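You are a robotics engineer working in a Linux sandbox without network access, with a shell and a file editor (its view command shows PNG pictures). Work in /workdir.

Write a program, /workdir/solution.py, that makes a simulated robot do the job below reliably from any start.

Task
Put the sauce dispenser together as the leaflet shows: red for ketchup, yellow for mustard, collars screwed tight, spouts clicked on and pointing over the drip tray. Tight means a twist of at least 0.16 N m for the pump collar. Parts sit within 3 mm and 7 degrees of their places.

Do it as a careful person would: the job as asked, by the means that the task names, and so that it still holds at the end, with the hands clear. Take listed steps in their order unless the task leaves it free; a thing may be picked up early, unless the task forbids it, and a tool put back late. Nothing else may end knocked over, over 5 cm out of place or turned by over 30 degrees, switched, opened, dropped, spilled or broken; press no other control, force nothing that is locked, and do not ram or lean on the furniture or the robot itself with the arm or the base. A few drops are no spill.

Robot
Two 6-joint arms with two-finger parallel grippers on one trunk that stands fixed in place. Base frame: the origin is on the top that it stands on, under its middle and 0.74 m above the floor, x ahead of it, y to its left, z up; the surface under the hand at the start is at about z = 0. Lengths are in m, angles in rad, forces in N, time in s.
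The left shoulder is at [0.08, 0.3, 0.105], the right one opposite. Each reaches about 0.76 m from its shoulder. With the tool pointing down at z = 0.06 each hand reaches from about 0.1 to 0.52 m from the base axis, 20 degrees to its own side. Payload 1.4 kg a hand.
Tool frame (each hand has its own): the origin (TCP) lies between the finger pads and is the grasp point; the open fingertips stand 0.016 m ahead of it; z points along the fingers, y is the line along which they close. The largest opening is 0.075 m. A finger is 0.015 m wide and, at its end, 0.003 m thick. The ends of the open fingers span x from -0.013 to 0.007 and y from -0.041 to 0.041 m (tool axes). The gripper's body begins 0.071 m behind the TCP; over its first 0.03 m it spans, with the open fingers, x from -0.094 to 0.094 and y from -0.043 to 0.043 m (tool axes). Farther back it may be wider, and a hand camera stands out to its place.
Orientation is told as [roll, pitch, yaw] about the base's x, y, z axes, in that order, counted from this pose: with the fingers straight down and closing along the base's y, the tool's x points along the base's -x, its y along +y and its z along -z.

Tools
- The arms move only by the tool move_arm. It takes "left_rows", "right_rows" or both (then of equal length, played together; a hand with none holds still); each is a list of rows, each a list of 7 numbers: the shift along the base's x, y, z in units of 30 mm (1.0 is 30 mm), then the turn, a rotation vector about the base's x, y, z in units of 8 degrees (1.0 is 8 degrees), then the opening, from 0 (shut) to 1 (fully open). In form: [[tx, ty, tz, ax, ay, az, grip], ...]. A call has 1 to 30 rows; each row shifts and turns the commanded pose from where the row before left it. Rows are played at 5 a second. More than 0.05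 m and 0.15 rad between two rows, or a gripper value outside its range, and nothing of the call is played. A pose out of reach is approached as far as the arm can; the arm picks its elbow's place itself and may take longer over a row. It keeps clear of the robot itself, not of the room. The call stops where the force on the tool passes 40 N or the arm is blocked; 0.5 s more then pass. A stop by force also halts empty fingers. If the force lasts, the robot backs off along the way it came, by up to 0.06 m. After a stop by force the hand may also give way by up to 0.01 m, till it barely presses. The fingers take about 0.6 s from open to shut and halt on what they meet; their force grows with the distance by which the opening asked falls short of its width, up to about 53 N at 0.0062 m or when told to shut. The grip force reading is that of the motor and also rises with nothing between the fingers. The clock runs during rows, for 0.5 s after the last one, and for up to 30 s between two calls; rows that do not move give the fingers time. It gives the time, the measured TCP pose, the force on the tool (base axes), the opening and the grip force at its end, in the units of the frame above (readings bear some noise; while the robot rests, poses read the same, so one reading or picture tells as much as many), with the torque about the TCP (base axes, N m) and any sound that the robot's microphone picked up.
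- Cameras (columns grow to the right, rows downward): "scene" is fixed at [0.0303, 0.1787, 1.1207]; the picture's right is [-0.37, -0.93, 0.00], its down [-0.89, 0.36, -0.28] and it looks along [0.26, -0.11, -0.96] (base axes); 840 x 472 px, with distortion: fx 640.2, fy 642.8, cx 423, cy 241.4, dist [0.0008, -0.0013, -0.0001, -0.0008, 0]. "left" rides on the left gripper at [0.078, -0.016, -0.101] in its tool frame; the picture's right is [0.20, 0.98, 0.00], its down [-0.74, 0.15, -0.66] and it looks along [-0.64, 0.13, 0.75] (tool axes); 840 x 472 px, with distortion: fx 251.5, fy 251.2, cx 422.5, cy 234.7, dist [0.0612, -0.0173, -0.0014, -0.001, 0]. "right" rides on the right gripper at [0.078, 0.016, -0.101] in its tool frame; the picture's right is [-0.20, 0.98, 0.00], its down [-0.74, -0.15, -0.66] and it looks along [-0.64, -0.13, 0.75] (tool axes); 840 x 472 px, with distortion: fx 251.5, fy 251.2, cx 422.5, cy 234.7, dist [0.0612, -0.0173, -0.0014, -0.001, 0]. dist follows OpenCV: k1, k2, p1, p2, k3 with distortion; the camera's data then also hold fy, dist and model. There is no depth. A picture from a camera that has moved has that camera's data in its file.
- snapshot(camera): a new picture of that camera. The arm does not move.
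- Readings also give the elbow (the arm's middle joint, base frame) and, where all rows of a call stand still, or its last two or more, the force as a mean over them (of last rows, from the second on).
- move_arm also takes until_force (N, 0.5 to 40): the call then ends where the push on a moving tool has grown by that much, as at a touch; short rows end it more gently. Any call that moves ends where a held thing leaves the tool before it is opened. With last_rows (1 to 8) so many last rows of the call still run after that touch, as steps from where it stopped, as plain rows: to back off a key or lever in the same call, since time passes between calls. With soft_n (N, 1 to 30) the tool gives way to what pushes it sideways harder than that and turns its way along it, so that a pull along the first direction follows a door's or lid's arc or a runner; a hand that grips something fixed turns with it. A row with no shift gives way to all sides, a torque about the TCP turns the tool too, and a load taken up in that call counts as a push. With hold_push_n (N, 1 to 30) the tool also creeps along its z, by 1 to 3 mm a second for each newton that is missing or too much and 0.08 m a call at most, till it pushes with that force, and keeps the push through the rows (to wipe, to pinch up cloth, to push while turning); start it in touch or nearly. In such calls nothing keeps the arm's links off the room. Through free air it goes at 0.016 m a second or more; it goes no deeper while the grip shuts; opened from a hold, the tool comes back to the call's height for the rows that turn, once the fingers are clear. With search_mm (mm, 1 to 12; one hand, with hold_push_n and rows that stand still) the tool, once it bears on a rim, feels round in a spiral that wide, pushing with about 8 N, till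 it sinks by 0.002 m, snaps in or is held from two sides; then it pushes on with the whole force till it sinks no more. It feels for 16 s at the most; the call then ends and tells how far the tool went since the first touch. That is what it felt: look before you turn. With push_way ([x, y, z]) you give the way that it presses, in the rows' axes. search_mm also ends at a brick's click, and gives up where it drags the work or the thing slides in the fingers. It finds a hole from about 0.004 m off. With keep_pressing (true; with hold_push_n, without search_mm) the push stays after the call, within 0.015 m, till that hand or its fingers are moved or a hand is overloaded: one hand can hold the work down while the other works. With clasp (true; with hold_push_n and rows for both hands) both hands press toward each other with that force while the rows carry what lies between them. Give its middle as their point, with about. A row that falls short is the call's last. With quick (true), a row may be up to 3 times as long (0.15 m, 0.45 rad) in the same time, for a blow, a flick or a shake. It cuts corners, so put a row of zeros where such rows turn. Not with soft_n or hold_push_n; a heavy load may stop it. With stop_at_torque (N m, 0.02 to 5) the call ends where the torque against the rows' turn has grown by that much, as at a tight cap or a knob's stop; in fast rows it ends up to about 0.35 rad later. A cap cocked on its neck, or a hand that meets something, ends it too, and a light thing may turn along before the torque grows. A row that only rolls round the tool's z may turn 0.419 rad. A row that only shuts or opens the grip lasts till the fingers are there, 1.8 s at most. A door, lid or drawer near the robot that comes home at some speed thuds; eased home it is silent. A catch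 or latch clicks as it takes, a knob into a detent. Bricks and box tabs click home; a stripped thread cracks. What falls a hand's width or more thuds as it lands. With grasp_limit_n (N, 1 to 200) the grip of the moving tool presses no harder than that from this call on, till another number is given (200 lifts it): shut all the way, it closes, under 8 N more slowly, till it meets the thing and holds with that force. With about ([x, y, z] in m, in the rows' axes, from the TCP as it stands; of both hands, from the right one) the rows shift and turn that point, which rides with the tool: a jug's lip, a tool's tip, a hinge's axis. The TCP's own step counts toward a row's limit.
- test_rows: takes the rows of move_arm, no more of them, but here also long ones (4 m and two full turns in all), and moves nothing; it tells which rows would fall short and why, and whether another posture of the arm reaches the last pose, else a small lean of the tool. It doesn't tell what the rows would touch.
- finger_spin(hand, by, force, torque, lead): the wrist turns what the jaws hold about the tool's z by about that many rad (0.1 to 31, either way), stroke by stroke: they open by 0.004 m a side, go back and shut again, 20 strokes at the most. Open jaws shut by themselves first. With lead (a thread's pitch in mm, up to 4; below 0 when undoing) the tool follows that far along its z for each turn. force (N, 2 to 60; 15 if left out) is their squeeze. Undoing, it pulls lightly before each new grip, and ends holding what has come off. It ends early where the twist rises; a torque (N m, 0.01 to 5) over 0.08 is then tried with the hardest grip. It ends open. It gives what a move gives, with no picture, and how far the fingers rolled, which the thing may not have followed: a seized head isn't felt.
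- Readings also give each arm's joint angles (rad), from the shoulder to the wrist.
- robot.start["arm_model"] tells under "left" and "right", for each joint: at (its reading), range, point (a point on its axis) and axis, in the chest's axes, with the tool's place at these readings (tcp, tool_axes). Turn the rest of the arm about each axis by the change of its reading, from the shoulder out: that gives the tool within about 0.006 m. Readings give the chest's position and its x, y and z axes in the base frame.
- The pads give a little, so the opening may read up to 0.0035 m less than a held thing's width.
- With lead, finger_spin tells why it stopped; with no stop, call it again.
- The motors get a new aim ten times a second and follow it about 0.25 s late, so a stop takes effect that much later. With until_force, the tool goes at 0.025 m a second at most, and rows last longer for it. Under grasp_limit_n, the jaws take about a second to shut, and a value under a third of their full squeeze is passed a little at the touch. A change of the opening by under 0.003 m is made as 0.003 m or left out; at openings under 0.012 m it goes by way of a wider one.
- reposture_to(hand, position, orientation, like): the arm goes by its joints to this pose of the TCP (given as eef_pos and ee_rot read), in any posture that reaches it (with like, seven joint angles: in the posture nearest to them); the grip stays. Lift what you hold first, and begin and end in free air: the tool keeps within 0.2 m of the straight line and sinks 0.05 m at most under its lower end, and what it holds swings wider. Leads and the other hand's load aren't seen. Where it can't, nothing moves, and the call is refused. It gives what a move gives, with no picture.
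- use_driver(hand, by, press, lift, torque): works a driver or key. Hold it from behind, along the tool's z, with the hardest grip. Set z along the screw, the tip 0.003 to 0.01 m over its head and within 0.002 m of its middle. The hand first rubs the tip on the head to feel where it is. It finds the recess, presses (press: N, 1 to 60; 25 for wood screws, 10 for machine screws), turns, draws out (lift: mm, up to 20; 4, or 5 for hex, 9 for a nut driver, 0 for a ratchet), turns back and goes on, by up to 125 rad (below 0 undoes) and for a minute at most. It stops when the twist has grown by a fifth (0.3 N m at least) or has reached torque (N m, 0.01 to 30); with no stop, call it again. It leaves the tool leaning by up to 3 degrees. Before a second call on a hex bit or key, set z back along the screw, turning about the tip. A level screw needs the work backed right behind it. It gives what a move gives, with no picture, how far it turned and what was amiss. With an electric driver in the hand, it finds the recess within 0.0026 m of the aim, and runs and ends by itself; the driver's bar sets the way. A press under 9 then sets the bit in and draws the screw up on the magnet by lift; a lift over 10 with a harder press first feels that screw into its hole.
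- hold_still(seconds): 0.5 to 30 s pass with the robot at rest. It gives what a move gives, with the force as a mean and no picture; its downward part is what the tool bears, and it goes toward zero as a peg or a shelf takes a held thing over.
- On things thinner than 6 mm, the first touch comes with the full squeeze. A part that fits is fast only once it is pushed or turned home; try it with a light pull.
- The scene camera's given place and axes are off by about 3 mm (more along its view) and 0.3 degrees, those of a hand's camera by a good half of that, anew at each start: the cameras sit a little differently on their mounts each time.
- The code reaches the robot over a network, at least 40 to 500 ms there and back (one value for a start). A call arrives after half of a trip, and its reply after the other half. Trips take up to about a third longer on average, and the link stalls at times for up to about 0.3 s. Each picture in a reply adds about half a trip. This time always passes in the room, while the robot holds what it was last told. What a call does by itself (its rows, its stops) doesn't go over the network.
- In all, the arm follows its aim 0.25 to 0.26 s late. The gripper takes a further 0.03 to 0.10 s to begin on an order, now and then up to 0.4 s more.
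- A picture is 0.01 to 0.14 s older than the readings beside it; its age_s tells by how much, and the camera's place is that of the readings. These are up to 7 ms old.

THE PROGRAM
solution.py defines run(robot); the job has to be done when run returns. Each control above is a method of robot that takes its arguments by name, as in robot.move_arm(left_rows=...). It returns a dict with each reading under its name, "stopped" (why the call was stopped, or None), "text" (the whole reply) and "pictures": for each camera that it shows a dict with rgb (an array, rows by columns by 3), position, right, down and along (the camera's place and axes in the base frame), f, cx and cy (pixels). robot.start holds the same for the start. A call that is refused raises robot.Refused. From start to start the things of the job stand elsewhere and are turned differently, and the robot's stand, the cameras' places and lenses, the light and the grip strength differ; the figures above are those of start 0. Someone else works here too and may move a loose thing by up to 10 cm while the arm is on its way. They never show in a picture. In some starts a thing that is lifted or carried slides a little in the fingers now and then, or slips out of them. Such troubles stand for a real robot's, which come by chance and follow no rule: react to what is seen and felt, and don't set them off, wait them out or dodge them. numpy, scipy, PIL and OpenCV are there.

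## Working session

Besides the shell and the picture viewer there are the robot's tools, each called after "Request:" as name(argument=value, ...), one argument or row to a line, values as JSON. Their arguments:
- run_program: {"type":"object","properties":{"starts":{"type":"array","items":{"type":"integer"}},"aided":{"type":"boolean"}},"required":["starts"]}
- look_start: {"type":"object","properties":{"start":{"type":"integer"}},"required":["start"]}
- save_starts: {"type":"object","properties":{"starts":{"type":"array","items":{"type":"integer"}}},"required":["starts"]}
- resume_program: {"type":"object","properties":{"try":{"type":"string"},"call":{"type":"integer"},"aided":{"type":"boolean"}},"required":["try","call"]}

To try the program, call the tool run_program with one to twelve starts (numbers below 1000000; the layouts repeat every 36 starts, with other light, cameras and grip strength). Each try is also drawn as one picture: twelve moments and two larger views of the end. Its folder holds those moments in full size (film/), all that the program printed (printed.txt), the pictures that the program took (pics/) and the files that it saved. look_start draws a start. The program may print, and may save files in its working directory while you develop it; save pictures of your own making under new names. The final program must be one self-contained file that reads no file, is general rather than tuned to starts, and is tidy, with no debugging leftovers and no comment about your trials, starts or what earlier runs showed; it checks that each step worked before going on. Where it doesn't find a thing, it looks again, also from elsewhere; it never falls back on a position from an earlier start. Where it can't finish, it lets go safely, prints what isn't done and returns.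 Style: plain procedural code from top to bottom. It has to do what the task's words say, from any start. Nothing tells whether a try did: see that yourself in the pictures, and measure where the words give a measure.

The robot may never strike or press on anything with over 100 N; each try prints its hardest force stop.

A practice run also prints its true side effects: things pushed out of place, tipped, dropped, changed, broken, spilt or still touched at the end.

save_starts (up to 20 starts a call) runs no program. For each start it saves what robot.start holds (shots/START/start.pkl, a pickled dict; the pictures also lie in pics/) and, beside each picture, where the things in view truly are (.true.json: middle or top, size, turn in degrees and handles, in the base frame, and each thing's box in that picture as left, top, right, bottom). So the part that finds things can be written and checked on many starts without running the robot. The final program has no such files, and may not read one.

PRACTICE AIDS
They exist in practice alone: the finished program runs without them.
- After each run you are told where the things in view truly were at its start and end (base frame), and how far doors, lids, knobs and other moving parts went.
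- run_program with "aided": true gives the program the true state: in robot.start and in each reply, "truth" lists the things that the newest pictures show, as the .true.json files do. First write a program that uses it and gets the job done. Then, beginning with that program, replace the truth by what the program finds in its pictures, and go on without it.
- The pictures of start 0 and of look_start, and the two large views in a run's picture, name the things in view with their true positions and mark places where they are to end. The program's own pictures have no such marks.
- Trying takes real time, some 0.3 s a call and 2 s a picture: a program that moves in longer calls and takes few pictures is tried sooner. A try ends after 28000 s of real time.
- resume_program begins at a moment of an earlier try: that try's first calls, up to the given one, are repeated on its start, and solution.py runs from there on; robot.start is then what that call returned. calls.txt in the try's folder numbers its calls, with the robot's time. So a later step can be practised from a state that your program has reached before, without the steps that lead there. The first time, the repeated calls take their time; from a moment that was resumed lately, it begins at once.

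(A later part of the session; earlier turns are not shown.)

```bash
cd /workdir; cat src/d_motion.py src/e_sight.py
```

```text
# ---------------------------------------------------------------- moving

def read_pose(reply, hand):
    axes = Rotation.from_euler("xyz", reply[hand + "_ee_rot"]).as_matrix()
    return pose(reply[hand + "_eef_pos"], axes) @ DOWN


def take_readings(reply):
    S.reply = reply
    S.snaps += "snap" in reply["text"] or "click" in reply["text"]
    for hand in SIDE:
        S.q[hand] = solve_joints(hand, read_pose(reply, hand))
        S.opening[hand] = reply[hand + "_opening"]
        if S.held[hand]:
            S.held[hand].T = tool_now(hand) @ S.held[hand].in_hand


def begin(robot):
    S.robot, S.snaps, S.scene_error, S.room = robot, 0, np.zeros(6), np.ones(MAP_SIZE)
    S.things, S.missing, S.ghosts, S.failed = [], [new_thing(*wanted) for wanted in WANTED], [], []
    S.dispenser = S.missing[0]
    S.q, S.opening, S.held, S.synced = {}, {}, dict.fromkeys(SIDE), dict.fromkeys(SIDE, False)
    S.grip = dict.fromkeys(SIDE, 1.0)
    S.kick = {hand: np.array([KICK, KICK]) for hand in SIDE}
    S.calibration = {hand: np.zeros(15) for hand in SIDE}
    S.slack = {hand: np.eye(4) for hand in SIDE}  # what the last picture showed of an arm's remaining error
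    take_readings(robot.start)
    S.home, S.command = dict(S.q), dict(S.q)
    S.mount = {hand: inv(read_pose(robot.start, hand)) @ camera_pose(robot.start["pictures"][hand]) for hand in SIDE}


def tool_now(hand):
    return tool_at(hand, S.q[hand])


def rows_through(hand, commands):
    """Rows of move_arm that take the commanded joint angles through the given ones."""
    rows, before = [], S.command[hand]
    for q in np.clip(commands, JOINT_LOW + 0.004, JOINT_HIGH - 0.004):
        for count in range(1, 200):
            poses = links(hand, np.linspace(before, q, count + 1))[-1]
            shifts = np.diff(poses[:, :3, 3], axis=0)
            turns = Rotation.from_matrix(poses[1:, :3, :3] @ np.swapaxes(poses[:-1, :3, :3], 1, 2)).as_rotvec()
            if norm(shifts, axis=1).max() < 0.048 and norm(turns, axis=1).max() < 0.145:
                break
        rows += np.c_[shifts / 0.03, turns / (8 * DEG), [S.grip[hand]] * count].tolist()
        before = q
    S.command[hand] = before
    return rows


def send(hand, commands, **options):
    """Plays joint commands. False if the call was cut short; the command is then no longer known."""
    rows = rows_through(hand, commands)
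    for k in range(0, len(rows), 30):
        take_readings(S.robot.move_arm(**{hand + "_rows": rows[k:k + 30]}, **options))
        astray = k + 30 >= len(rows) and abs(S.q[hand] - S.command[hand]).max() > 0.35
        if S.reply["stopped"] or "would meet" in S.reply["text"] or astray:
            S.command, S.synced = dict(S.q), dict.fromkeys(SIDE, False)
            return False
    return True


def resync(hand):
    """Where the command isn't known: commands the pose that the hand has."""
    if S.synced[hand]:
        return
    q = np.clip(S.q[hand], JOINT_LOW + 0.05, JOINT_HIGH - 0.05)
    T = links(hand, q)[-1]
    angles = Rotation.from_matrix((T @ inv(DOWN))[:3, :3]).as_euler("xyz")
    try:
        take_readings(S.robot.reposture_to(hand=hand, position=T[:3, 3].tolist(), orientation=angles.tolist(),
                                           like=S.reply[hand + "_joint angles"]))
    except S.robot.Refused:
        return
    S.command[hand], S.synced[hand] = q, True


def leading(hand, path):
    """Commands for a path of joint readings, each leading its joint by the friction."""
    before, lead, commands = S.q[hand], np.zeros(6), []
    for q in path:
        moving = abs(q - before) > 2.5e-3
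        lead = np.where(moving, np.sign(q - before) * FRICTION, lead)
        before = np.where(moving, q, before)
        commands.append(q + lead)
    return np.array(commands + commands[-1:]) + DROOP


def follow(hand, path):
    """Moves along a path of joint readings. The last command lies where friction holds the joints best."""
    resync(hand)
    return send(hand, [*leading(hand, path), path[-1] + DROOP])


def relax(hand):
    resync(hand)
    send(hand, [S.q[hand] + DROOP])


def line_to(hand, goal, step=12 * MM):
    """Joint readings along the straight line to the goal, or None if it leaves the arm's reach."""
    start = tool_now(hand)
    whole = difference(goal, start)
    count = int(max(norm(whole[:3]) / step, norm(whole[3:]) / (6 * step))) + 1
    path = joints_for(hand, np.array([nudged(start, whole * min(k / (count - 0.6), 1)) for k in range(1, count + 1)]))
    return path if joint_room(path).min() > -0.03 else None


def glide(hand, goal, step=12 * MM):
    path = line_to(hand, goal, step)
    return path is not None and follow(hand, path)


def pulse(hand, steps):
    """Jogs joints by small steps: a short command past their stiction, then back to rest."""
    resync(hand)
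    start, way = S.q[hand], np.sign(steps)
    which = (way > 0).astype(int), np.arange(6)
    rest = start + DROOP + steps
    send(hand, [rest + way * S.kick[hand][which], rest])
    short = (start + steps - S.q[hand]) * way
    S.kick[hand][which] = np.clip(S.kick[hand][which] + np.clip(0.8 * short, -4e-3, 4e-3), 0.6 * KICK, 1.6 * KICK)


JOINT_SETS = [list(joints) for n in (1, 2, 3, 4) for joints in combinations(range(6), n)]


def trim(hand, goal, point, weights):
    """Brings a point of the tool nearer to where the goal pose has it, by the joints that do so most surely.

    weights (6x6) says how much each part of the error matters.
    """
    J = weights @ jacobian(hand, point)
    wanted = weights @ difference(goal @ shift(*point), tool_now(hand) @ shift(*point))
    options = []
    for joints in JOINT_SETS:
        steps = np.zeros(6)
        steps[joints] = np.linalg.lstsq(J[:, joints], wanted, rcond=None)[0]
        scatter = norm(J, axis=0) * (steps != 0) * (JUMP + 0.2 * abs(steps))
        options.append((norm(J @ steps - wanted) ** 2 + 0.5 * scatter @ scatter, steps))
    steps = min(options, key=lambda option: option[0])[1]
    pulse(hand, steps * min(1, 0.03 / abs(steps).max()))


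def settle(hand, goal, within=1.5 * MM, tries=6):
    """Brings the tool to the goal by its readings. True if it gets that close."""
    weights = np.diag([1, 1, 1, 0.03, 0.03, 0.03])
    for attempt in range(tries + 1):
        miss = norm(weights @ difference(goal, tool_now(hand)))
        if miss < within or attempt == tries:
            return miss < within
        S.synced[hand] &= attempt != 3
        if miss > 9 * MM:
            glide(hand, goal)
        else:
            trim(hand, goal, np.zeros(3), weights)


def set_grip(hand, opening, force=200):
    S.grip[hand] = float(np.clip(opening / FULL_OPENING, 0, 1))
    take_readings(S.robot.move_arm(**{hand + "_rows": [[0.0] * 6 + [S.grip[hand]]] * 2}, grasp_limit_n=force))


# ---------------------------------------------------------------- pictures

FINGER_HULLS = [np.array(points) * MM for points in (
    [[7, 0, 16], [7, 3, 16], [-4, 0, 15], [-4, 3, 15], [8, 0, -15], [8, 7, -15], [-22, 0, -15], [-22, 7, -15]],
    [[8, 0, -15], [8, 7, -15], [-22, 0, -15], [-22, 7, -15], [8, 25, -53], [8, 26, -70], [8, 0, -70], [-55, 0, -70],
     [-55, 26, -70]])]
BODY_HULL = corners(box([-94, -48, -110], [8, 48, -63]))


def camera_pose(picture):
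    axes = np.array([picture["right"], picture["down"], picture["along"]]).T
    return pose(picture["position"], Rotation.from_matrix(axes).as_matrix())


def project(view, points):
    p = (points - view.T[:3, 3]) @ view.T[:3, :3]
    xy = p[..., :2] / np.maximum(p[..., 2:], 1e-3)
    x, y = xy[..., 0], xy[..., 1]
    k1, k2, p1, p2, k3 = view.dist
    r2 = np.minimum(x * x + y * y, 4.2)
    scale = 1 + r2 * (k1 + r2 * (k2 + r2 * k3))
    bent = np.stack([x * scale + 2 * p1 * x * y + p2 * (r2 + 2 * x * x),
                     y * scale + p1 * (r2 + 2 * y * y) + 2 * p2 * x * y], -1)
    return np.clip(bent * view.f + view.centre, -3000, 3000)


def depth_in(view, points):
    return (points - view.T[:3, 3]) @ view.T[:3, 2]


def at_pixels(image, pixels, outside=0):
    x, y = np.round(pixels[..., 0]).astype(int), np.round(pixels[..., 1]).astype(int)
    inside = (x >= 2) & (y >= 2) & (x < image.shape[1] - 2) & (y < image.shape[0] - 2)
    return np.where(inside, image[y * inside, x * inside], outside)


def paint(mask, pixels):
    cv2.fillConvexPoly(mask, cv2.convexHull(np.round(pixels * 16).astype(np.int32)), 1, shift=4)


def robot_mask(view):
    """The pixels that the robot may cover."""
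    mask = np.zeros(view.image.shape[:2], np.uint8)
    groups = [(TRUNK_BALLS[:, :3], TRUNK_BALLS[:, 3])]
    for hand in SIDE:
        centres, radii = arm_balls(hand, S.q[hand], hand_balls(hand, S.opening[hand]))
        if hand == view.camera:
            tool = view.T @ inv(nudged(S.mount[hand], S.calibration[hand][9:]))
            fingers = [(hull + [0, S.opening[hand] / 2, 0]) * [1, s, 1] for hull in FINGER_HULLS for s in (-1, 1)]
            for hull in fingers + [BODY_HULL]:
                paint(mask, project(view, apply(tool, hull)))
            centres, radii = centres[:6], radii[:6]
        else:
            radii = radii + np.where(np.arange(len(radii)) < ARM_BALL_COUNT, 15, 8) * MM
        groups.append((centres, radii))
        plate = base_of(hand) + CORNERS * [0.04, 0.105, 0.002]
        if depth_in(view, plate).min() > 0.02:
            paint(mask, project(view, plate))
    for centres, radii in groups:
        for centre, radius in zip(centres - view.T[:3, 3], radii):
            if centre @ view.T[:3, 2] > 1.2 * radius:
                rim = CIRCLE[::3] @ axes_along(centre).T * radius / np.sqrt(1 - (radius / norm(centre)) ** 2)
                paint(mask, project(view, view.T[:3, 3] + centre + rim))
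    return cv2.dilate(mask, np.ones((3, 3) if view.camera == "scene" else (7, 7))) > 0


def view_of(camera, picture):
    view = SimpleNamespace(camera=camera, image=cv2.GaussianBlur(picture["rgb"].astype(np.float32), (0, 0), 0.6),
                           f=np.array([picture["f"], picture.get("fy", picture["f"])]),
                           centre=np.array([picture["cx"], picture["cy"]]), dist=picture.get("dist", np.zeros(5)),
                           given=camera_pose(picture), tones=None)
    if camera == "scene":
        view.T = nudged(view.given, S.scene_error)
    else:
        view.q = S.q[camera] = solve_joints(camera, view.given @ inv(S.mount[camera]))
        view.T = camera_at(camera, view.q, S.calibration[camera])
        if S.held[camera]:
            S.held[camera].T = tool_now(camera) @ S.held[camera].in_hand
    view.robot = robot_mask(view)
    view.n = D.n  #DEV
    return view


def look(camera):
    return view_of(camera, S.robot.snapshot(camera=camera)["pictures"][camera])


# ---------------------------------------------------------------- fitting shapes to edges

SWELL = {"spring": 1.0}  # by how many pixels a whole outline may look wider or narrower; a quarter for the rest
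TRUST = 0.1  # neighbouring edge points err alike, so each counts for this much of a measurement
SHINY = ("ball", "spring")  # these mirror their surroundings and show few true edges


def in_the_way(view, points, but):
    """Which points other things hide."""
    eye, hidden = view.T[:3, 3], np.zeros(len(points), bool)
    rays = (points - eye) / norm(points - eye, axis=1, keepdims=True)
    for thing in S.things:
        near = norm(np.cross(rays, middle_of(thing) - eye), axis=1) < RADIUS[thing.kind]
        if thing is not but and near.any():
            back = inv(thing.T)
            hidden[near] |= hides(thing.kind, apply(back, points[near]), apply(back, eye))
    return hidden


def edge_offsets(view, pixels, normals, reach, outermost):
    """Along each normal: the distance to the likeliest edge in the picture, and its strength."""
    pitch = 0.5 if reach <= 6 else 1.0
    along = np.arange(-reach - 1, reach + 1.01, pitch)
    profile = 0
    for side in (-1, 0, 1):
        grid = ((pixels + side * normals[:, ::-1] * [1, -1])[:, None] + along[:, None] * normals[:, None]).astype(np.float32)
        profile = profile + cv2.remap(view.image, grid, None, cv2.INTER_LINEAR, borderMode=cv2.BORDER_REPLICATE) / 3
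    slope = norm(profile[:, 2:] - profile[:, :-2], axis=2) / (2 * pitch)
    before, here, after, along = slope[:, :-2], slope[:, 1:-1], slope[:, 2:], along[2:-2]
    merit = ((here >= before) & (here > after)) * np.sqrt(here)
    merit = np.minimum(merit, 3) * np.exp(along / 2 / reach) if outermost else merit * np.exp(-(along / reach) ** 2)
    best = np.arange(len(pixels)), merit.argmax(1)
    a, b, c = before[best], here[best], after[best]
    return along[best[1]] + pitch * np.clip(0.5 * (a - c) / np.minimum(a - 2 * b + c, -1e-6), -0.5, 0.5), b * (merit[best] > 0)


def sharp_edges(kind, points, steps, eye):
    """Of a part's edges, those with something farther off behind them: its silhouette, and the near inside of the tray's rim."""
    across = np.cross(steps, points - eye)
    sides = (points - eye) @ (across / norm(across, axis=1, keepdims=True)).T
    sharp = np.minimum(sides.max(0), -sides.min(0)) < 0.3 * MM
    if kind == "tray":
        inner = (abs(points[:, :2]) < POINTS[kind].max(0)[:2] - MM).all(1)
        sharp = np.where(inner, across[:, 2] * np.cross(steps, points)[:, 2] < 0, sharp)
    return sharp


def edge_terms(view, thing, pivot, reach):
    """For the thing's visible edges: how they move as it shifts and turns about the pivot, and where the picture has them."""
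    eye = apply(inv(thing.T), view.T[:3, 3])
    local, steps = outline(thing.kind, eye)
    points = apply(thing.T, local)
    pixels = project(view, points)
    seen = ~at_pixels(view.robot, pixels, True)
    if seen.sum() < 8:
        return None
    tangents = (project(view, points + 0.1 * steps @ thing.T[:3, :3].T) - pixels) * 10
    length = norm(tangents, axis=1) + 1e-9
    normals = tangents[:, ::-1] * [1, -1] / length[:, None]
    normals *= np.sign(((pixels - pixels.mean(0)) * normals).sum(1, keepdims=True))
    if thing.kind in ("tray", *SHINY):
        seen &= sharp_edges(thing.kind, local, steps, eye)
    seen[seen] = ~hides(thing.kind, local[seen], eye)
    seen[seen] = ~in_the_way(view, points[seen], thing)
    if seen.sum() < 8:
        return None
    points, pixels, normals = points[seen], pixels[seen], normals[seen]
    pull = np.stack([((project(view, points + 1e-5 * e) - pixels) * normals).sum(1) / 1e-5 for e in np.eye(3)], 1)
    offsets, strength = edge_offsets(view, pixels, normals, reach, thing.kind in SHINY)
    return SimpleNamespace(J=np.c_[pull, np.cross(points - pivot, pull)], offsets=offsets, strength=strength,
                           points=points, pixels=pixels, normals=normals, spacing=np.minimum(length[seen] / 3, 1))


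def all_edges(view, things, pivot, reach):
    found = [terms for terms in (edge_terms(view, thing, pivot, reach) for thing in things) if terms]
    return found and SimpleNamespace(**{name: np.concatenate([getattr(t, name) for t in found]) for name in vars(found[0])})


def edge_scorer(view, things):
    """The things' visible edge points, and a function that rates pixels for them by the edges that the picture has near there."""
    terms = all_edges(view, things, np.zeros(3), 2)
    if not terms:
        return np.zeros((0, 3)), lambda pixels: pixels.sum((-1, -2))
    dx, dy = (cv2.Sobel(view.image, -1, *d) / 8 for d in ((1, 0), (0, 1)))
    maps = [cv2.GaussianBlur(np.minimum(norm(dx * np.cos(a) + dy * np.sin(a), axis=2), 8), (0, 0), 3) for a in np.arange(4) * np.pi / 4]
    maps = np.array([m - across for m, across in zip(maps, maps[2:] + maps[:2])]) * ~view.robot
    bins = np.round(np.arctan2(terms.normals[::2, 1], terms.normals[::2, 0]) * 4 / np.pi).astype(int) % 4

    def rate(pixels):
        x, y = np.moveaxis(np.clip(pixels, 0, np.array(maps.shape[:0:-1]) - 1).astype(int), -1, 0)
        return maps[bins, y, x] @ terms.spacing[::2]

    return terms.points[::2], rate


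def confirmed(found):
    """The share of the expected edges that the picture shows."""
    return sum(t.spacing @ ((abs(t.offsets) < 0.9) & (t.strength > 2.5)) for t in found) / (1 + sum(t.spacing.sum() for t in found))


def robust(terms, residuals, reach):
    return terms.spacing * np.minimum(terms.strength / 8, 1) ** 2 / 0.6 ** 2 / (1 + (residuals / (0.35 * reach)) ** 2) ** 2


def refine(view, things, frame, doubt, start=np.zeros(6), reaches=(5, 3, 2, 2)):
    """The motion that lays the things, moved as one, over the picture's edges.

    doubt is the spread of its shift (mm) and turn (degrees) in the frame's axes, about the
    frame's origin. Also gives the share of the expected edges that the picture then confirms.
    """
    axes = np.kron(np.eye(2), frame[:3, :3])
    swell = SWELL.get(things[0].kind, 0.25)
    belief = block_diag(axes @ np.diag(np.multiply(doubt, [MM] * 3 + [DEG] * 3) ** -2) @ axes.T, swell ** -2)
    moved, x, match = SimpleNamespace(**vars(view)), np.array(start), 0.0
    for reach in reaches:
        moved.T = frame @ inv(nudged(frame, x)) @ view.T
        terms = all_edges(moved, things, frame[:3, 3], reach)
        if not terms:
            break
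        J, step = np.c_[terms.J, np.ones(len(terms.J))], np.zeros(7)
        for _ in range(4):
            weighted = J.T * robust(terms, terms.offsets - J @ step, reach) * TRUST
            step = np.linalg.solve(weighted @ J + belief, weighted @ terms.offsets - belief @ np.r_[x, 0])
        terms.offsets -= np.clip(step[6], -2 * swell, 2 * swell)
        x, match = x + step[:6], confirmed([terms])
    return nudged(frame, x) @ inv(frame), match


def likely_starts(view, things, frame, doubt):
    """Of many motions within about twice the doubt, some unlike ones that lay the things over edges."""
    points, rate = edge_scorer(view, things)
    spread = np.where(np.greater(doubt, 1), doubt, 0) * ([2 * MM] * 3 + [2 * DEG] * 3)
    steps = np.random.default_rng(0).normal(size=(4000, 6)) * spread @ np.kron(np.eye(2), frame[:3, :3].T)
    pixels = project(view, points + steps[:, None, :3] + np.cross(steps[:, None, 3:], points - frame[:3, 3]))
    chosen = []
    for k in np.argsort(-rate(pixels))[:150 if len(points) else 0]:
        if len(chosen) < 8 and all(norm(pixels[k] - pixels[other], axis=1).mean() > 5 for other in chosen):
            chosen.append(k)
    return steps[chosen]


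def refit(view, things, frame, doubt, start, enough=0.65):
    """refine(), but where the fit is poor it is tried again from other starts."""
    fits = [refine(view, things, frame, doubt, start, (7, 4, 2, 2))]
    if fits[0][1] < enough:
        fits += [refine(view, things, frame, np.multiply(doubt, 2), other, (7, 4, 2, 2)) for other in likely_starts(view, things, frame, doubt)]
        log("    refit", things[0].kind, np.round([fit[1] for fit in fits], 2))  #DEV
    best = max(fits, key=lambda fit: fit[1])
    return best if best[1] > fits[0][1] + 0.05 else fits[0]


def fit_near(view, thing, nominal, frame, doubt, enough=0.55):
    """Fits the thing to the picture, from where it is believed to be and drawn toward the nominal pose."""
    start = difference(thing.T @ inv(nominal) @ frame, frame)
    thing.T = nominal
    motion, match = refit(view, [thing], frame, doubt, start, enough)
    thing.T = motion @ nominal
    return match
```

```bash
cd /workdir; cat src/f_plan.py src/g_find.py
```

```text
# ---------------------------------------------------------------- keeping clear

CELL, MAP_CORNER, MAP_SIZE = 0.01, np.array([0, -0.9, 0.005]), (100, 180, 36)
VOXELS = np.stack(np.indices(MAP_SIZE), -1) * CELL + MAP_CORNER
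SURFACE_BALLS = {kind: np.insert(outline(kind, np.array([1, 0.3, 0.5]))[0][::5], 3, 2 * MM, axis=1) for kind in SHAPES}


def gap_to_things(centres, radii, skip=None):
    """For each ball, the gap to the nearest thing on the table; gaps over 6 cm aren't told apart."""
    radii = np.broadcast_to(radii, centres.shape[:-1])
    cells = np.clip(np.round((centres - MAP_CORNER) / CELL).astype(int), 0, np.subtract(MAP_SIZE, 1))
    gap = S.room[tuple(np.moveaxis(cells, -1, 0))] + norm(centres - MAP_CORNER - cells * CELL, axis=-1) - CELL - radii
    for thing in S.things:
        near = norm(centres - middle_of(thing), axis=-1) < RADIUS[thing.kind] + radii + 0.06
        if thing is not skip and thing.state != "held" and near.any():
            gap[near] = np.minimum(gap[near], distance_to(thing.kind, apply(inv(thing.T), centres[near])) - radii[near])
    return np.minimum(gap, 0.06)


def gap_between(centres, radii, others, other_radii):
    squares = (centres ** 2).sum(-1)[..., None] - 2 * centres @ np.swapaxes(others, -1, -2) + (others ** 2).sum(-1)[..., None, :]
    return (np.sqrt(np.maximum(squares, 0)) - radii[:, None] - other_radii).min((-1, -2))


def clearance(hand, q, opening, skip=None, other_arm=False, at_work=False):
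    """For each row of joint readings, the least gap between the arm (with what it holds) and all else.

    at_work, what it holds is left out, and the nearness of the table counts for less.
    """
    on_tool, held = hand_balls(hand, opening), S.held[hand]
    on_tool[2 * len(FINGER_BALLS):, 3] += 5 * MM
    if held and not at_work:
        on_tool = np.vstack([on_tool, np.c_[apply(held.in_hand, SURFACE_BALLS[held.kind][:, :3]), SURFACE_BALLS[held.kind][:, 3]]])
    centres, radii = arm_balls(hand, q, on_tool)
    gap = gap_between(centres[:, ARM_BALL_COUNT:], radii[ARM_BALL_COUNT:], centres[:, :6], radii[:6] + 15 * MM)
    centres, radii = centres[:, 2:], radii[2:]
    gap = np.minimum(gap, gap_between(centres, radii, TRUNK_BALLS[:, :3], TRUNK_BALLS[:, 3] + 8 * MM))
    others, sizes = arm_balls(OTHER[hand], S.q[OTHER[hand]], hand_balls(OTHER[hand], FULL_OPENING))
    gap = np.minimum(gap, gap_between(centres, radii + 40 * MM, others[:2], sizes[:2]))
    if other_arm:
        gap = np.minimum(gap, gap_between(centres, radii + 25 * MM, others, sizes))
    over_table = (centres[..., 2] - radii + 2 * MM) * (4 if at_work else 1)
    return np.minimum(gap, np.minimum(over_table, gap_to_things(centres, radii, skip)).min(1))


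def leg(a, b):
    return np.linspace(a, b, int(abs((b - a) * [1.5, 1.5, 1, 0.7, 0.6, 0.4]).max() / 0.04) + 2)


TUCKED = np.array([0, -0.75, 1.75, 1.2, 0, 0])
JOINT_LIFTS = np.pad([[0, 0], [-0.15, 0], [-0.2, 0.15], [-0.35, 0], [-0.45, 0.35], [-0.6, 0], [0, -0.3], [-0.2, -0.4], [-0.8, 0.4],
                      [-1, 0.3], [-1.3, 0.6]], ((0, 0), (1, 3)))
TOOL_LIFTS = shift(*np.array([[0, 0, 60], [0, 0, 130], [30, 0, 120], [-30, 0, 120], [0, 30, 120], [0, -30, 120]]).T * MM)


def ways_out(hand, q):
    """Joint readings that may lie in freer air than q."""
    lifted = joints_for(hand, TOOL_LIFTS @ tool_at(hand, q))
    return np.clip(np.vstack([q + JOINT_LIFTS, lifted[joint_room(lifted) > 0], np.r_[q[0], TUCKED[1:]]]),
                   np.minimum(JOINT_LOW + 0.05, q), np.maximum(JOINT_HIGH - 0.05, q))


def find_path(hand, goal):
    """Joint readings that lead to the goal through free air, or None."""
    start = S.q[hand]
    ends = np.array([start, goal])
    places, gaps = tool_at(hand, ends)[:, :3, 3], clearance(hand, ends, S.opening[hand], other_arm=True)
    outs, ins = ways_out(hand, start), ways_out(hand, goal)
    pairs = sorted(((a, b) for a in outs for b in ins), key=lambda p: norm(p[0] - start) + norm(p[1] - p[0]) + norm(goal - p[1]))
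    for margin in (30 * MM, 15 * MM, 6 * MM, 2 * MM):
        checked = {}

        def free(a, b):
            key = a.tobytes() + b.tobytes()
            if key not in checked:
                path = leg(a, b)
                away = norm(tool_at(hand, path)[:, None, :3, 3] - places, axis=2)
                needed = np.minimum(margin, (gaps - 3 * MM + away * margin / 0.12).min(1))
                checked[key] = (clearance(hand, path, S.opening[hand], other_arm=True) >= needed).all()
            return checked[key]

        for a, b in pairs:
            if free(start, a) and free(b, goal) and free(a, b):
                return [a, b, goal]
    return None


def travel(hand, goal):
    """Takes the arm to the given joint readings, round what is in the way."""
    resync(hand)
    corners_of_path = find_path(hand, goal) if joint_room(goal) > -0.03 else None
    if corners_of_path is None:
        return False
    path, before = [], S.q[hand]
    for q in corners_of_path:
        if norm(q - before) > 1e-6:
            path += [before + (q - before) * share for share in (0.06, 0.94, 1)]
            before = q
    arrived = not path or follow(hand, path)
    S.synced[hand] = False  # the command drifts in long, fast moves
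    return arrived


def park(hand, swings=(0.9, 0.5, 1.3, 0, -0.4)):
    """Folds the arm up, out of the other one's and the scene camera's way."""
    for swing in swings:
        goal = TUCKED + [swing * SIDE[hand], 0, 0, 0, 0, 0]
        if abs(S.q[hand] - goal).max() < 0.1:
            return True
        if clearance(hand, goal[None], S.opening[hand], other_arm=True)[0] > 30 * MM and travel(hand, goal):
            return True
    return False


# ---------------------------------------------------------------- finding things

WANTED = [("dispenser", None), ("tray", None), ("plunger", "red"), ("plunger", "yellow"), ("spout", "red"), ("spout", "yellow"),
          ("rest", None)] + [(kind, None) for kind in ("collar", "barrel", "ball", "spring") for _ in range(2)]
TONES = {"dispenser": "plain", "tray": "dark", "collar": "dark", "barrel": "light", "rest": "light", "spring": "plain", "ball": "plain"}
HEADINGS = {"dispenser": np.arange(0, 360, 30), "spout": np.arange(0, 360, 8), "tray": np.arange(0, 180, 12), "rest": np.arange(0, 180, 20)}
GRID_STEP, REST_TOP = 4 * MM, 14 * MM
SEARCH_GRID = np.stack(np.meshgrid(np.arange(-0.16, 0.92, GRID_STEP), np.arange(-0.85, 0.85, GRID_STEP), [0], indexing="ij"), -1)[:, :, 0]
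IN_REACH = np.minimum(*[norm(SEARCH_GRID - base_of(hand), axis=2) for hand in SIDE]) < 0.85
WORK_AREA = SEARCH_GRID[70:190:4, 90:340:4].reshape(-1, 3)


def ramp(values, low, high):
    return np.clip((values - low) / (high - low), 0, 1)


def tones(view):
    """For each tone, how much each pixel has it, as against the blue of the table."""
    if view.tones is None:
        red, green, blue = np.moveaxis(np.log(view.image + 6), -1, 0)
        measures = np.array([red - blue, red - green, green - blue, (red + green + blue) / 3])
        pixels = project(view, WORK_AREA)
        pixels = pixels[~at_pixels(view.robot, pixels, True) & ~in_the_way(view, WORK_AREA, None)]
        samples = np.array([at_pixels(m, pixels) for m in measures]) if len(pixels) > 30 else measures[:, ~view.robot]
        table = np.median(samples[:, samples[0] <= np.median(samples[0])], axis=1)
        warmth, redness, yellowness, brightness = measures - table[:, None, None]
        red, yellow = ramp(redness, 0.5, 0.8), ramp(yellowness, 0.55, 0.95)
        grey = 1 - np.maximum(red, yellow)
        dark = grey * ramp(-brightness, 0.2, 0.6) * ramp(warmth, 0.05, 0.2)
        other = np.maximum(ramp(warmth, 0.08, 0.28), ramp(-brightness, 0.6, 1.0))
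        view.tones = {"red": red * (1 - yellow), "yellow": yellow, "other": other, "plain": grey * other, "dark": dark,
                      "light": grey * other * ramp(brightness, -0.5, 0.1)}
        view.tones = {name: tone.astype(np.float16) for name, tone in view.tones.items()}
    return view.tones


def silhouettes(view, kind, T):
    """The pixels of the corners of each convex piece of a part."""
    if kind == "ball":
        centre = apply(T, MIDDLE[kind])
        return [project(view, centre + mirrored_horizon(view.T[:3, 3] - centre) * MIDDLE[kind][2])]
    hulls = [points[depth_in(view, points) > 4 * MM] for points in (apply(T, hull) for hull in HULLS[kind])]
    return [project(view, points) for points in hulls if len(points)]


def off_white(view, rest):
    """The pixels of the ball rest's top without its holes, and how much each pixel differs from that top's white."""
    top, holes = np.zeros((2, *view.robot.shape), np.uint8)
    paint(top, project(view, apply(rest.T, CORNERS * [0.049, 0.019, 0] + [0, 0, REST_TOP])))
    for x in (-25 * MM, 25 * MM):
        paint(holes, project(view, apply(rest.T, CIRCLE * 7 * MM + [x, 0, REST_TOP])))
    top, brightness = top > holes, np.log(view.image.mean(2) + 6)
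    return top, np.where(top, ramp(np.median(brightness[top]) - brightness, 0.08, 0.3), 1) if top.any() else 1


def mask_known(views, sought=None):
    """Marks as free the pixels that show neither the robot nor a known thing. For a ball, the top of its rest is like the table."""
    for view in views:
        mask, unlike = view.robot.astype(np.uint8), None
        for thing in sorted(S.things, key=lambda thing: thing.kind != "rest"):
            if thing is not sought and depth_in(view, middle_of(thing)) > 15 * MM - RADIUS[thing.kind]:
                for pixels in silhouettes(view, thing.kind, thing.T):
                    paint(mask, pixels)
                if thing.kind == "rest" and sought and sought.kind == "ball":
                    top, unlike = off_white(view, thing)
                    mask[top & ~view.robot] = 0
        view.free = cv2.dilate(mask, np.ones((3, 3))) == 0
        view.tone, view.other = (tones(view)[name] for name in ((sought.colour or TONES[sought.kind]) if sought else "other", "other"))
        if unlike is not None:
            view.tone, view.other = np.float16(view.tone * unlike), np.float16(view.other * unlike)


def likeness(view, thing, T):
    """How well the thing's silhouette at T, in its tone, stands out from the table; and how much of it is in sight."""
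    if depth_in(view, apply(T, POINTS[thing.kind])).min() < 15 * MM:
        return 0.0, 0.0
    pieces = silhouettes(view, thing.kind, T)
    pixels = np.vstack(pieces)
    rim = int(np.clip(4 * MM * view.f[0] / norm(T[:3, 3] - view.T[:3, 3]), 2, 6))
    low, high = pixels.min(0).astype(int) - rim - 2, pixels.max(0).astype(int) + rim + 3
    (x0, y0), (x1, y1) = np.maximum(low, 0), np.minimum(high, view.free.shape[::-1])
    if min(x1 - x0, y1 - y0) < 3 or (high - low).max() > 1200:
        return 0.0, 0.0
    mask = np.zeros((high - low)[::-1], np.uint8)
    for piece in pieces:
        paint(mask, piece - low)
    window, inner = np.s_[y0:y1, x0:x1], np.s_[y0 - low[1]:y1 - low[1], x0 - low[0]:x1 - low[0]]
    inside = (mask[inner] > 0) & view.free[window]
    around = (cv2.dilate(mask, np.ones((2 * rim + 1,) * 2)) > mask)[inner] & view.free[window]
    if min(inside.sum(), around.sum()) < 12:
        return 0.0, 0.0
    tone, other = np.float32(view.tone[window]), np.float32(view.other[window])
    return tone[inside].mean() - (0.6 * tone[around] + 0.4 * other[around]).mean(), inside.sum() / mask.sum()


def evidence(views, thing, T):
    """The likeness over all pictures, and how much of the thing they show in all."""
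    scores, shares = np.array([likeness(view, thing, T) for view in views]).T
    return scores @ shares / (shares.sum() + 0.25), shares.sum()


def climb(views, thing, T):
    """Shifts and turns the pose on the table till the silhouette fits best."""
    best = evidence(views, thing, T)[0]
    for size in np.array([16, 8, 4, 2, 1]) * MM:
        for _ in range(8 if size < RADIUS[thing.kind] / 2 else 0):
            steps, frame = np.array([-size, size]), shift(*apply(T, MIDDLE[thing.kind])) @ turn("z", heading(T))
            moves = [*shift(x=steps), *shift(y=steps)]
            if thing.kind in HEADINGS or lying(T):
                moves += [*turn("z", steps / RADIUS[thing.kind])]
            trials = frame @ np.array(moves) @ inv(frame) @ T
            merits = [evidence(views, thing, trial)[0] for trial in trials]
            if max(merits) <= best:
                break
            best, T = max(merits), trials[np.argmax(merits)]
    return T


def blobs(views, thing):
    """Places on the table where patches of the thing's tone and about its size show."""
    height = 0.09 if thing.kind == "dispenser" else MIDDLE[thing.kind][2]
    sums = 0
    for view in views:
        layers = np.dstack([view.tone, view.other, np.ones_like(view.free)])
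        pixels = project(view, SEARCH_GRID + [0, 0, height]).astype(np.float32)
        sums = sums + cv2.remap(np.float32(layers * view.free[..., None]), pixels, None, cv2.INTER_LINEAR)
    tone, other = np.moveaxis(sums[..., :2] / np.maximum(sums[..., 2:], 1), -1, 0)
    width = np.ptp(POINTS[thing.kind][:, :2], axis=0).min() / GRID_STEP
    too_wide = cv2.morphologyEx(np.where(sums[..., 2] < 0.9, 1, other), cv2.MORPH_OPEN, np.ones((int(0.75 * width) * 2 + 5,) * 2))
    size = 0.3 * width
    response = cv2.GaussianBlur(tone * (1 - too_wide), (0, 0), size) - 0.7 * cv2.GaussianBlur(other, (0, 0), 2.5 * size)
    peaks = (response == cv2.dilate(response, np.ones((2 * int(size) + 3,) * 2))) & (response > 0.08) & IN_REACH
    places = SEARCH_GRID[peaks][np.argsort(-response[peaks])]
    return [p for p in places if all(kind != thing.kind or norm(p - ghost) > 0.025 for kind, ghost in S.ghosts)][:10]


def fit_resting(view, thing, expected, lift=0.01):
    """Fits a thing that rests on a level top to the picture's edges, drawn toward the expected pose. Gives the share confirmed."""
    doubt = [3.5, 3.5, lift, 0.01, 0.01, 5 if thing.kind in HEADINGS or lying(thing.T) else 0.01]
    frame = shift(*apply(expected, MIDDLE[thing.kind]))
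    start, thing.T = difference(thing.T @ inv(expected) @ frame, frame), expected
    motion, match = refine(view, [thing], frame, doubt, start, (5, 3, 2, 2) if view.camera == "scene" else (8, 5, 3, 2, 2))
    thing.T = motion @ expected
    return match


def likely_poses(views, thing):
    """Poses on the table, or for a ball on its rest, in which the thing looks more or less like the pictures; the best first."""
    series = [turn("z", HEADINGS.get(thing.kind, np.zeros(1)) * DEG)]
    if thing.may_lie and thing.kind in LYING:
        series.append(turn("z", np.arange(0, 360, 15) * DEG) @ LYING[thing.kind])
    series = [shift(*place) @ poses for place in blobs(views, thing) for poses in series]
    if thing.kind == "ball":
        series += [rest.T @ shift(np.arange(-48, 49, 6) * MM, y * MM, REST_TOP) for rest in loose("rest") for y in range(-18, 19, 6)]
    starts = []
    for poses in series:
        merits = np.array([evidence(views, thing, T)[0] for T in poses])
        peaks = (merits >= np.roll(merits, 1)) & (merits >= np.roll(merits, -1)) | (thing is S.dispenser)
        starts += [(merit, T) for merit, T in zip(merits[peaks], poses[peaks]) if merit > 0.1]
    return [T for _, T in sorted(starts, key=lambda start: -start[0])]


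def sightings(views, thing):
    """Poses at which the pictures may show the thing, each with its merit."""
    for start in likely_poses(views, thing)[:18 if thing is S.dispenser else 10 if thing.may_lie else 5]:
        thing.T, match = climb(views, thing, start), 0.6
        if thing.kind not in SHINY:
            match = fit_resting(max(views, key=lambda view: detail(view, thing)), thing, thing.T)
        score = evidence(views, thing, thing.T)[0]
        D.cands.append((thing.kind, thing.colour, score, match, thing.T))  #DEV
        if score > {"ball": 0.5, "spring": 0.35}.get(thing.kind, 0.27) and match > 0.4:
            yield score + match, thing.T


def find_nozzle(view, spout):
    """Turns a spout about its cap if the picture has its nozzle clearly elsewhere. Gives the share of the nozzle that shows."""
    if spout.kind != "spout":
        return 0.0
    mask = view.robot.astype(np.uint8)
    for kind, T in [("spout", spout.T)] + [(t.kind, t.T) for t in S.things if t.kind == "plunger" and t.colour == spout.colour]:
        for pixels in silhouettes(view, kind, T)[:2 if kind == "spout" else None]:
            paint(mask, pixels)
    angles = np.arange(-90, 91) * DEG
    points = apply(spout.T @ turn("z", angles), NOZZLE)
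    aside = np.cross(np.gradient(points, axis=1), points - view.T[:3, 3])
    aside *= 8 * MM / norm(aside, axis=2, keepdims=True)
    middle, *sides = (at_pixels(tones(view)[spout.colour], project(view, points + k * aside)) for k in (0, -1, 1))
    in_sight = at_pixels(mask == 0, project(view, points), False) & ~in_the_way(view, points.reshape(-1, 3), spout).reshape(middle.shape)
    shows = (middle - np.maximum(*sides)) * in_sight
    merit = ndimage.gaussian_filter1d((shows - 0.4 * in_sight).mean(1), 1.5)
    best = np.argmax(merit - 0.05 * abs(angles) + 0.2 * (angles == 0))
    D.nozzle = merit[90], merit.max(), angles[merit.argmax()] / DEG  #DEV
    spout.T = spout.T @ turn("z", angles[best])
    return shows[best].mean()


def detail(view, thing):
    """How well a picture shows the thing: the share in sight, weighed by its size there."""
    return likeness(view, thing, thing.T)[1] ** 2 * view.f[0] / norm(view.T[:3, 3] - thing.T[:3, 3])


def lose(thing, may_lie=True):
    S.things = [other for other in S.things if other is not thing]
    S.missing.append(thing)
    thing.state, thing.may_lie, thing.sought = "loose", may_lie, False


def loose(kind=None):
    return [thing for thing in S.things if thing.state == "loose" and kind in (None, thing.kind)]


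def forget_moved(views):
    """Forgets loose things that the pictures contradict."""
    for thing in loose():
        mask_known(views, thing)
        score, seen = evidence(views, thing, thing.T)
        if seen > 0.6 and score < 0.1 and lowest(thing) < 3.5 * MM:
            log("  lost", thing.kind, thing.colour, round(score, 2), round(seen, 2), thing.T[:2, 3])  #DEV
            lose(thing)


def update_map(views):
    """Looks in the pictures for all that has moved or is missing."""
    forget_moved(views)
    wanted, S.missing = sorted(S.missing, key=lambda thing: WANTED.index((thing.kind, thing.colour))), []
    for thing in wanted:
        mask_known(views, thing)
        found = list(sightings(views, thing))
        if found:
            thing.T = max(found, key=lambda sighting: sighting[0])[1]
            clear_room(thing)
            D.found(thing, found)  #DEV
        (S.things if found else S.missing).append(thing)
    for thing in S.things:
        if thing.state == "fitted":
            thing.T = S.dispenser.T @ thing.seat


def map_room(views):
    """Maps what else stands on the table: all that no picture sees the table through."""
    hidden, seen = VOXELS[..., 0] > 0.08, np.zeros(MAP_SIZE, bool)
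    mask_known(views)
    for view in views:
        table = cv2.erode((view.other < 0.4).astype(np.uint8), np.ones((3, 3)))
        shows = at_pixels(view.free * (1 + table), project(view, VOXELS[hidden]))
        seen[hidden] |= shows == 1
        hidden[hidden] = shows < 2
    set_room(ndimage.binary_opening(np.logical_and.accumulate(hidden & seen, axis=2), np.ones((3, 3, 3))))


def set_room(filled):
    S.room = ndimage.distance_transform_edt(~filled) * CELL if filled.any() else np.ones(MAP_SIZE)


def clear_room(thing):
    """Takes a thing that has now been found off the map of unknown things."""
    filled = S.room == 0
    own = distance_to(thing.kind, apply(inv(thing.T), VOXELS[filled])) < 25 * MM
    if own.any():
        filled[filled] = ~own
        set_room(ndimage.binary_opening(filled, np.ones((3, 3, 3))))
```

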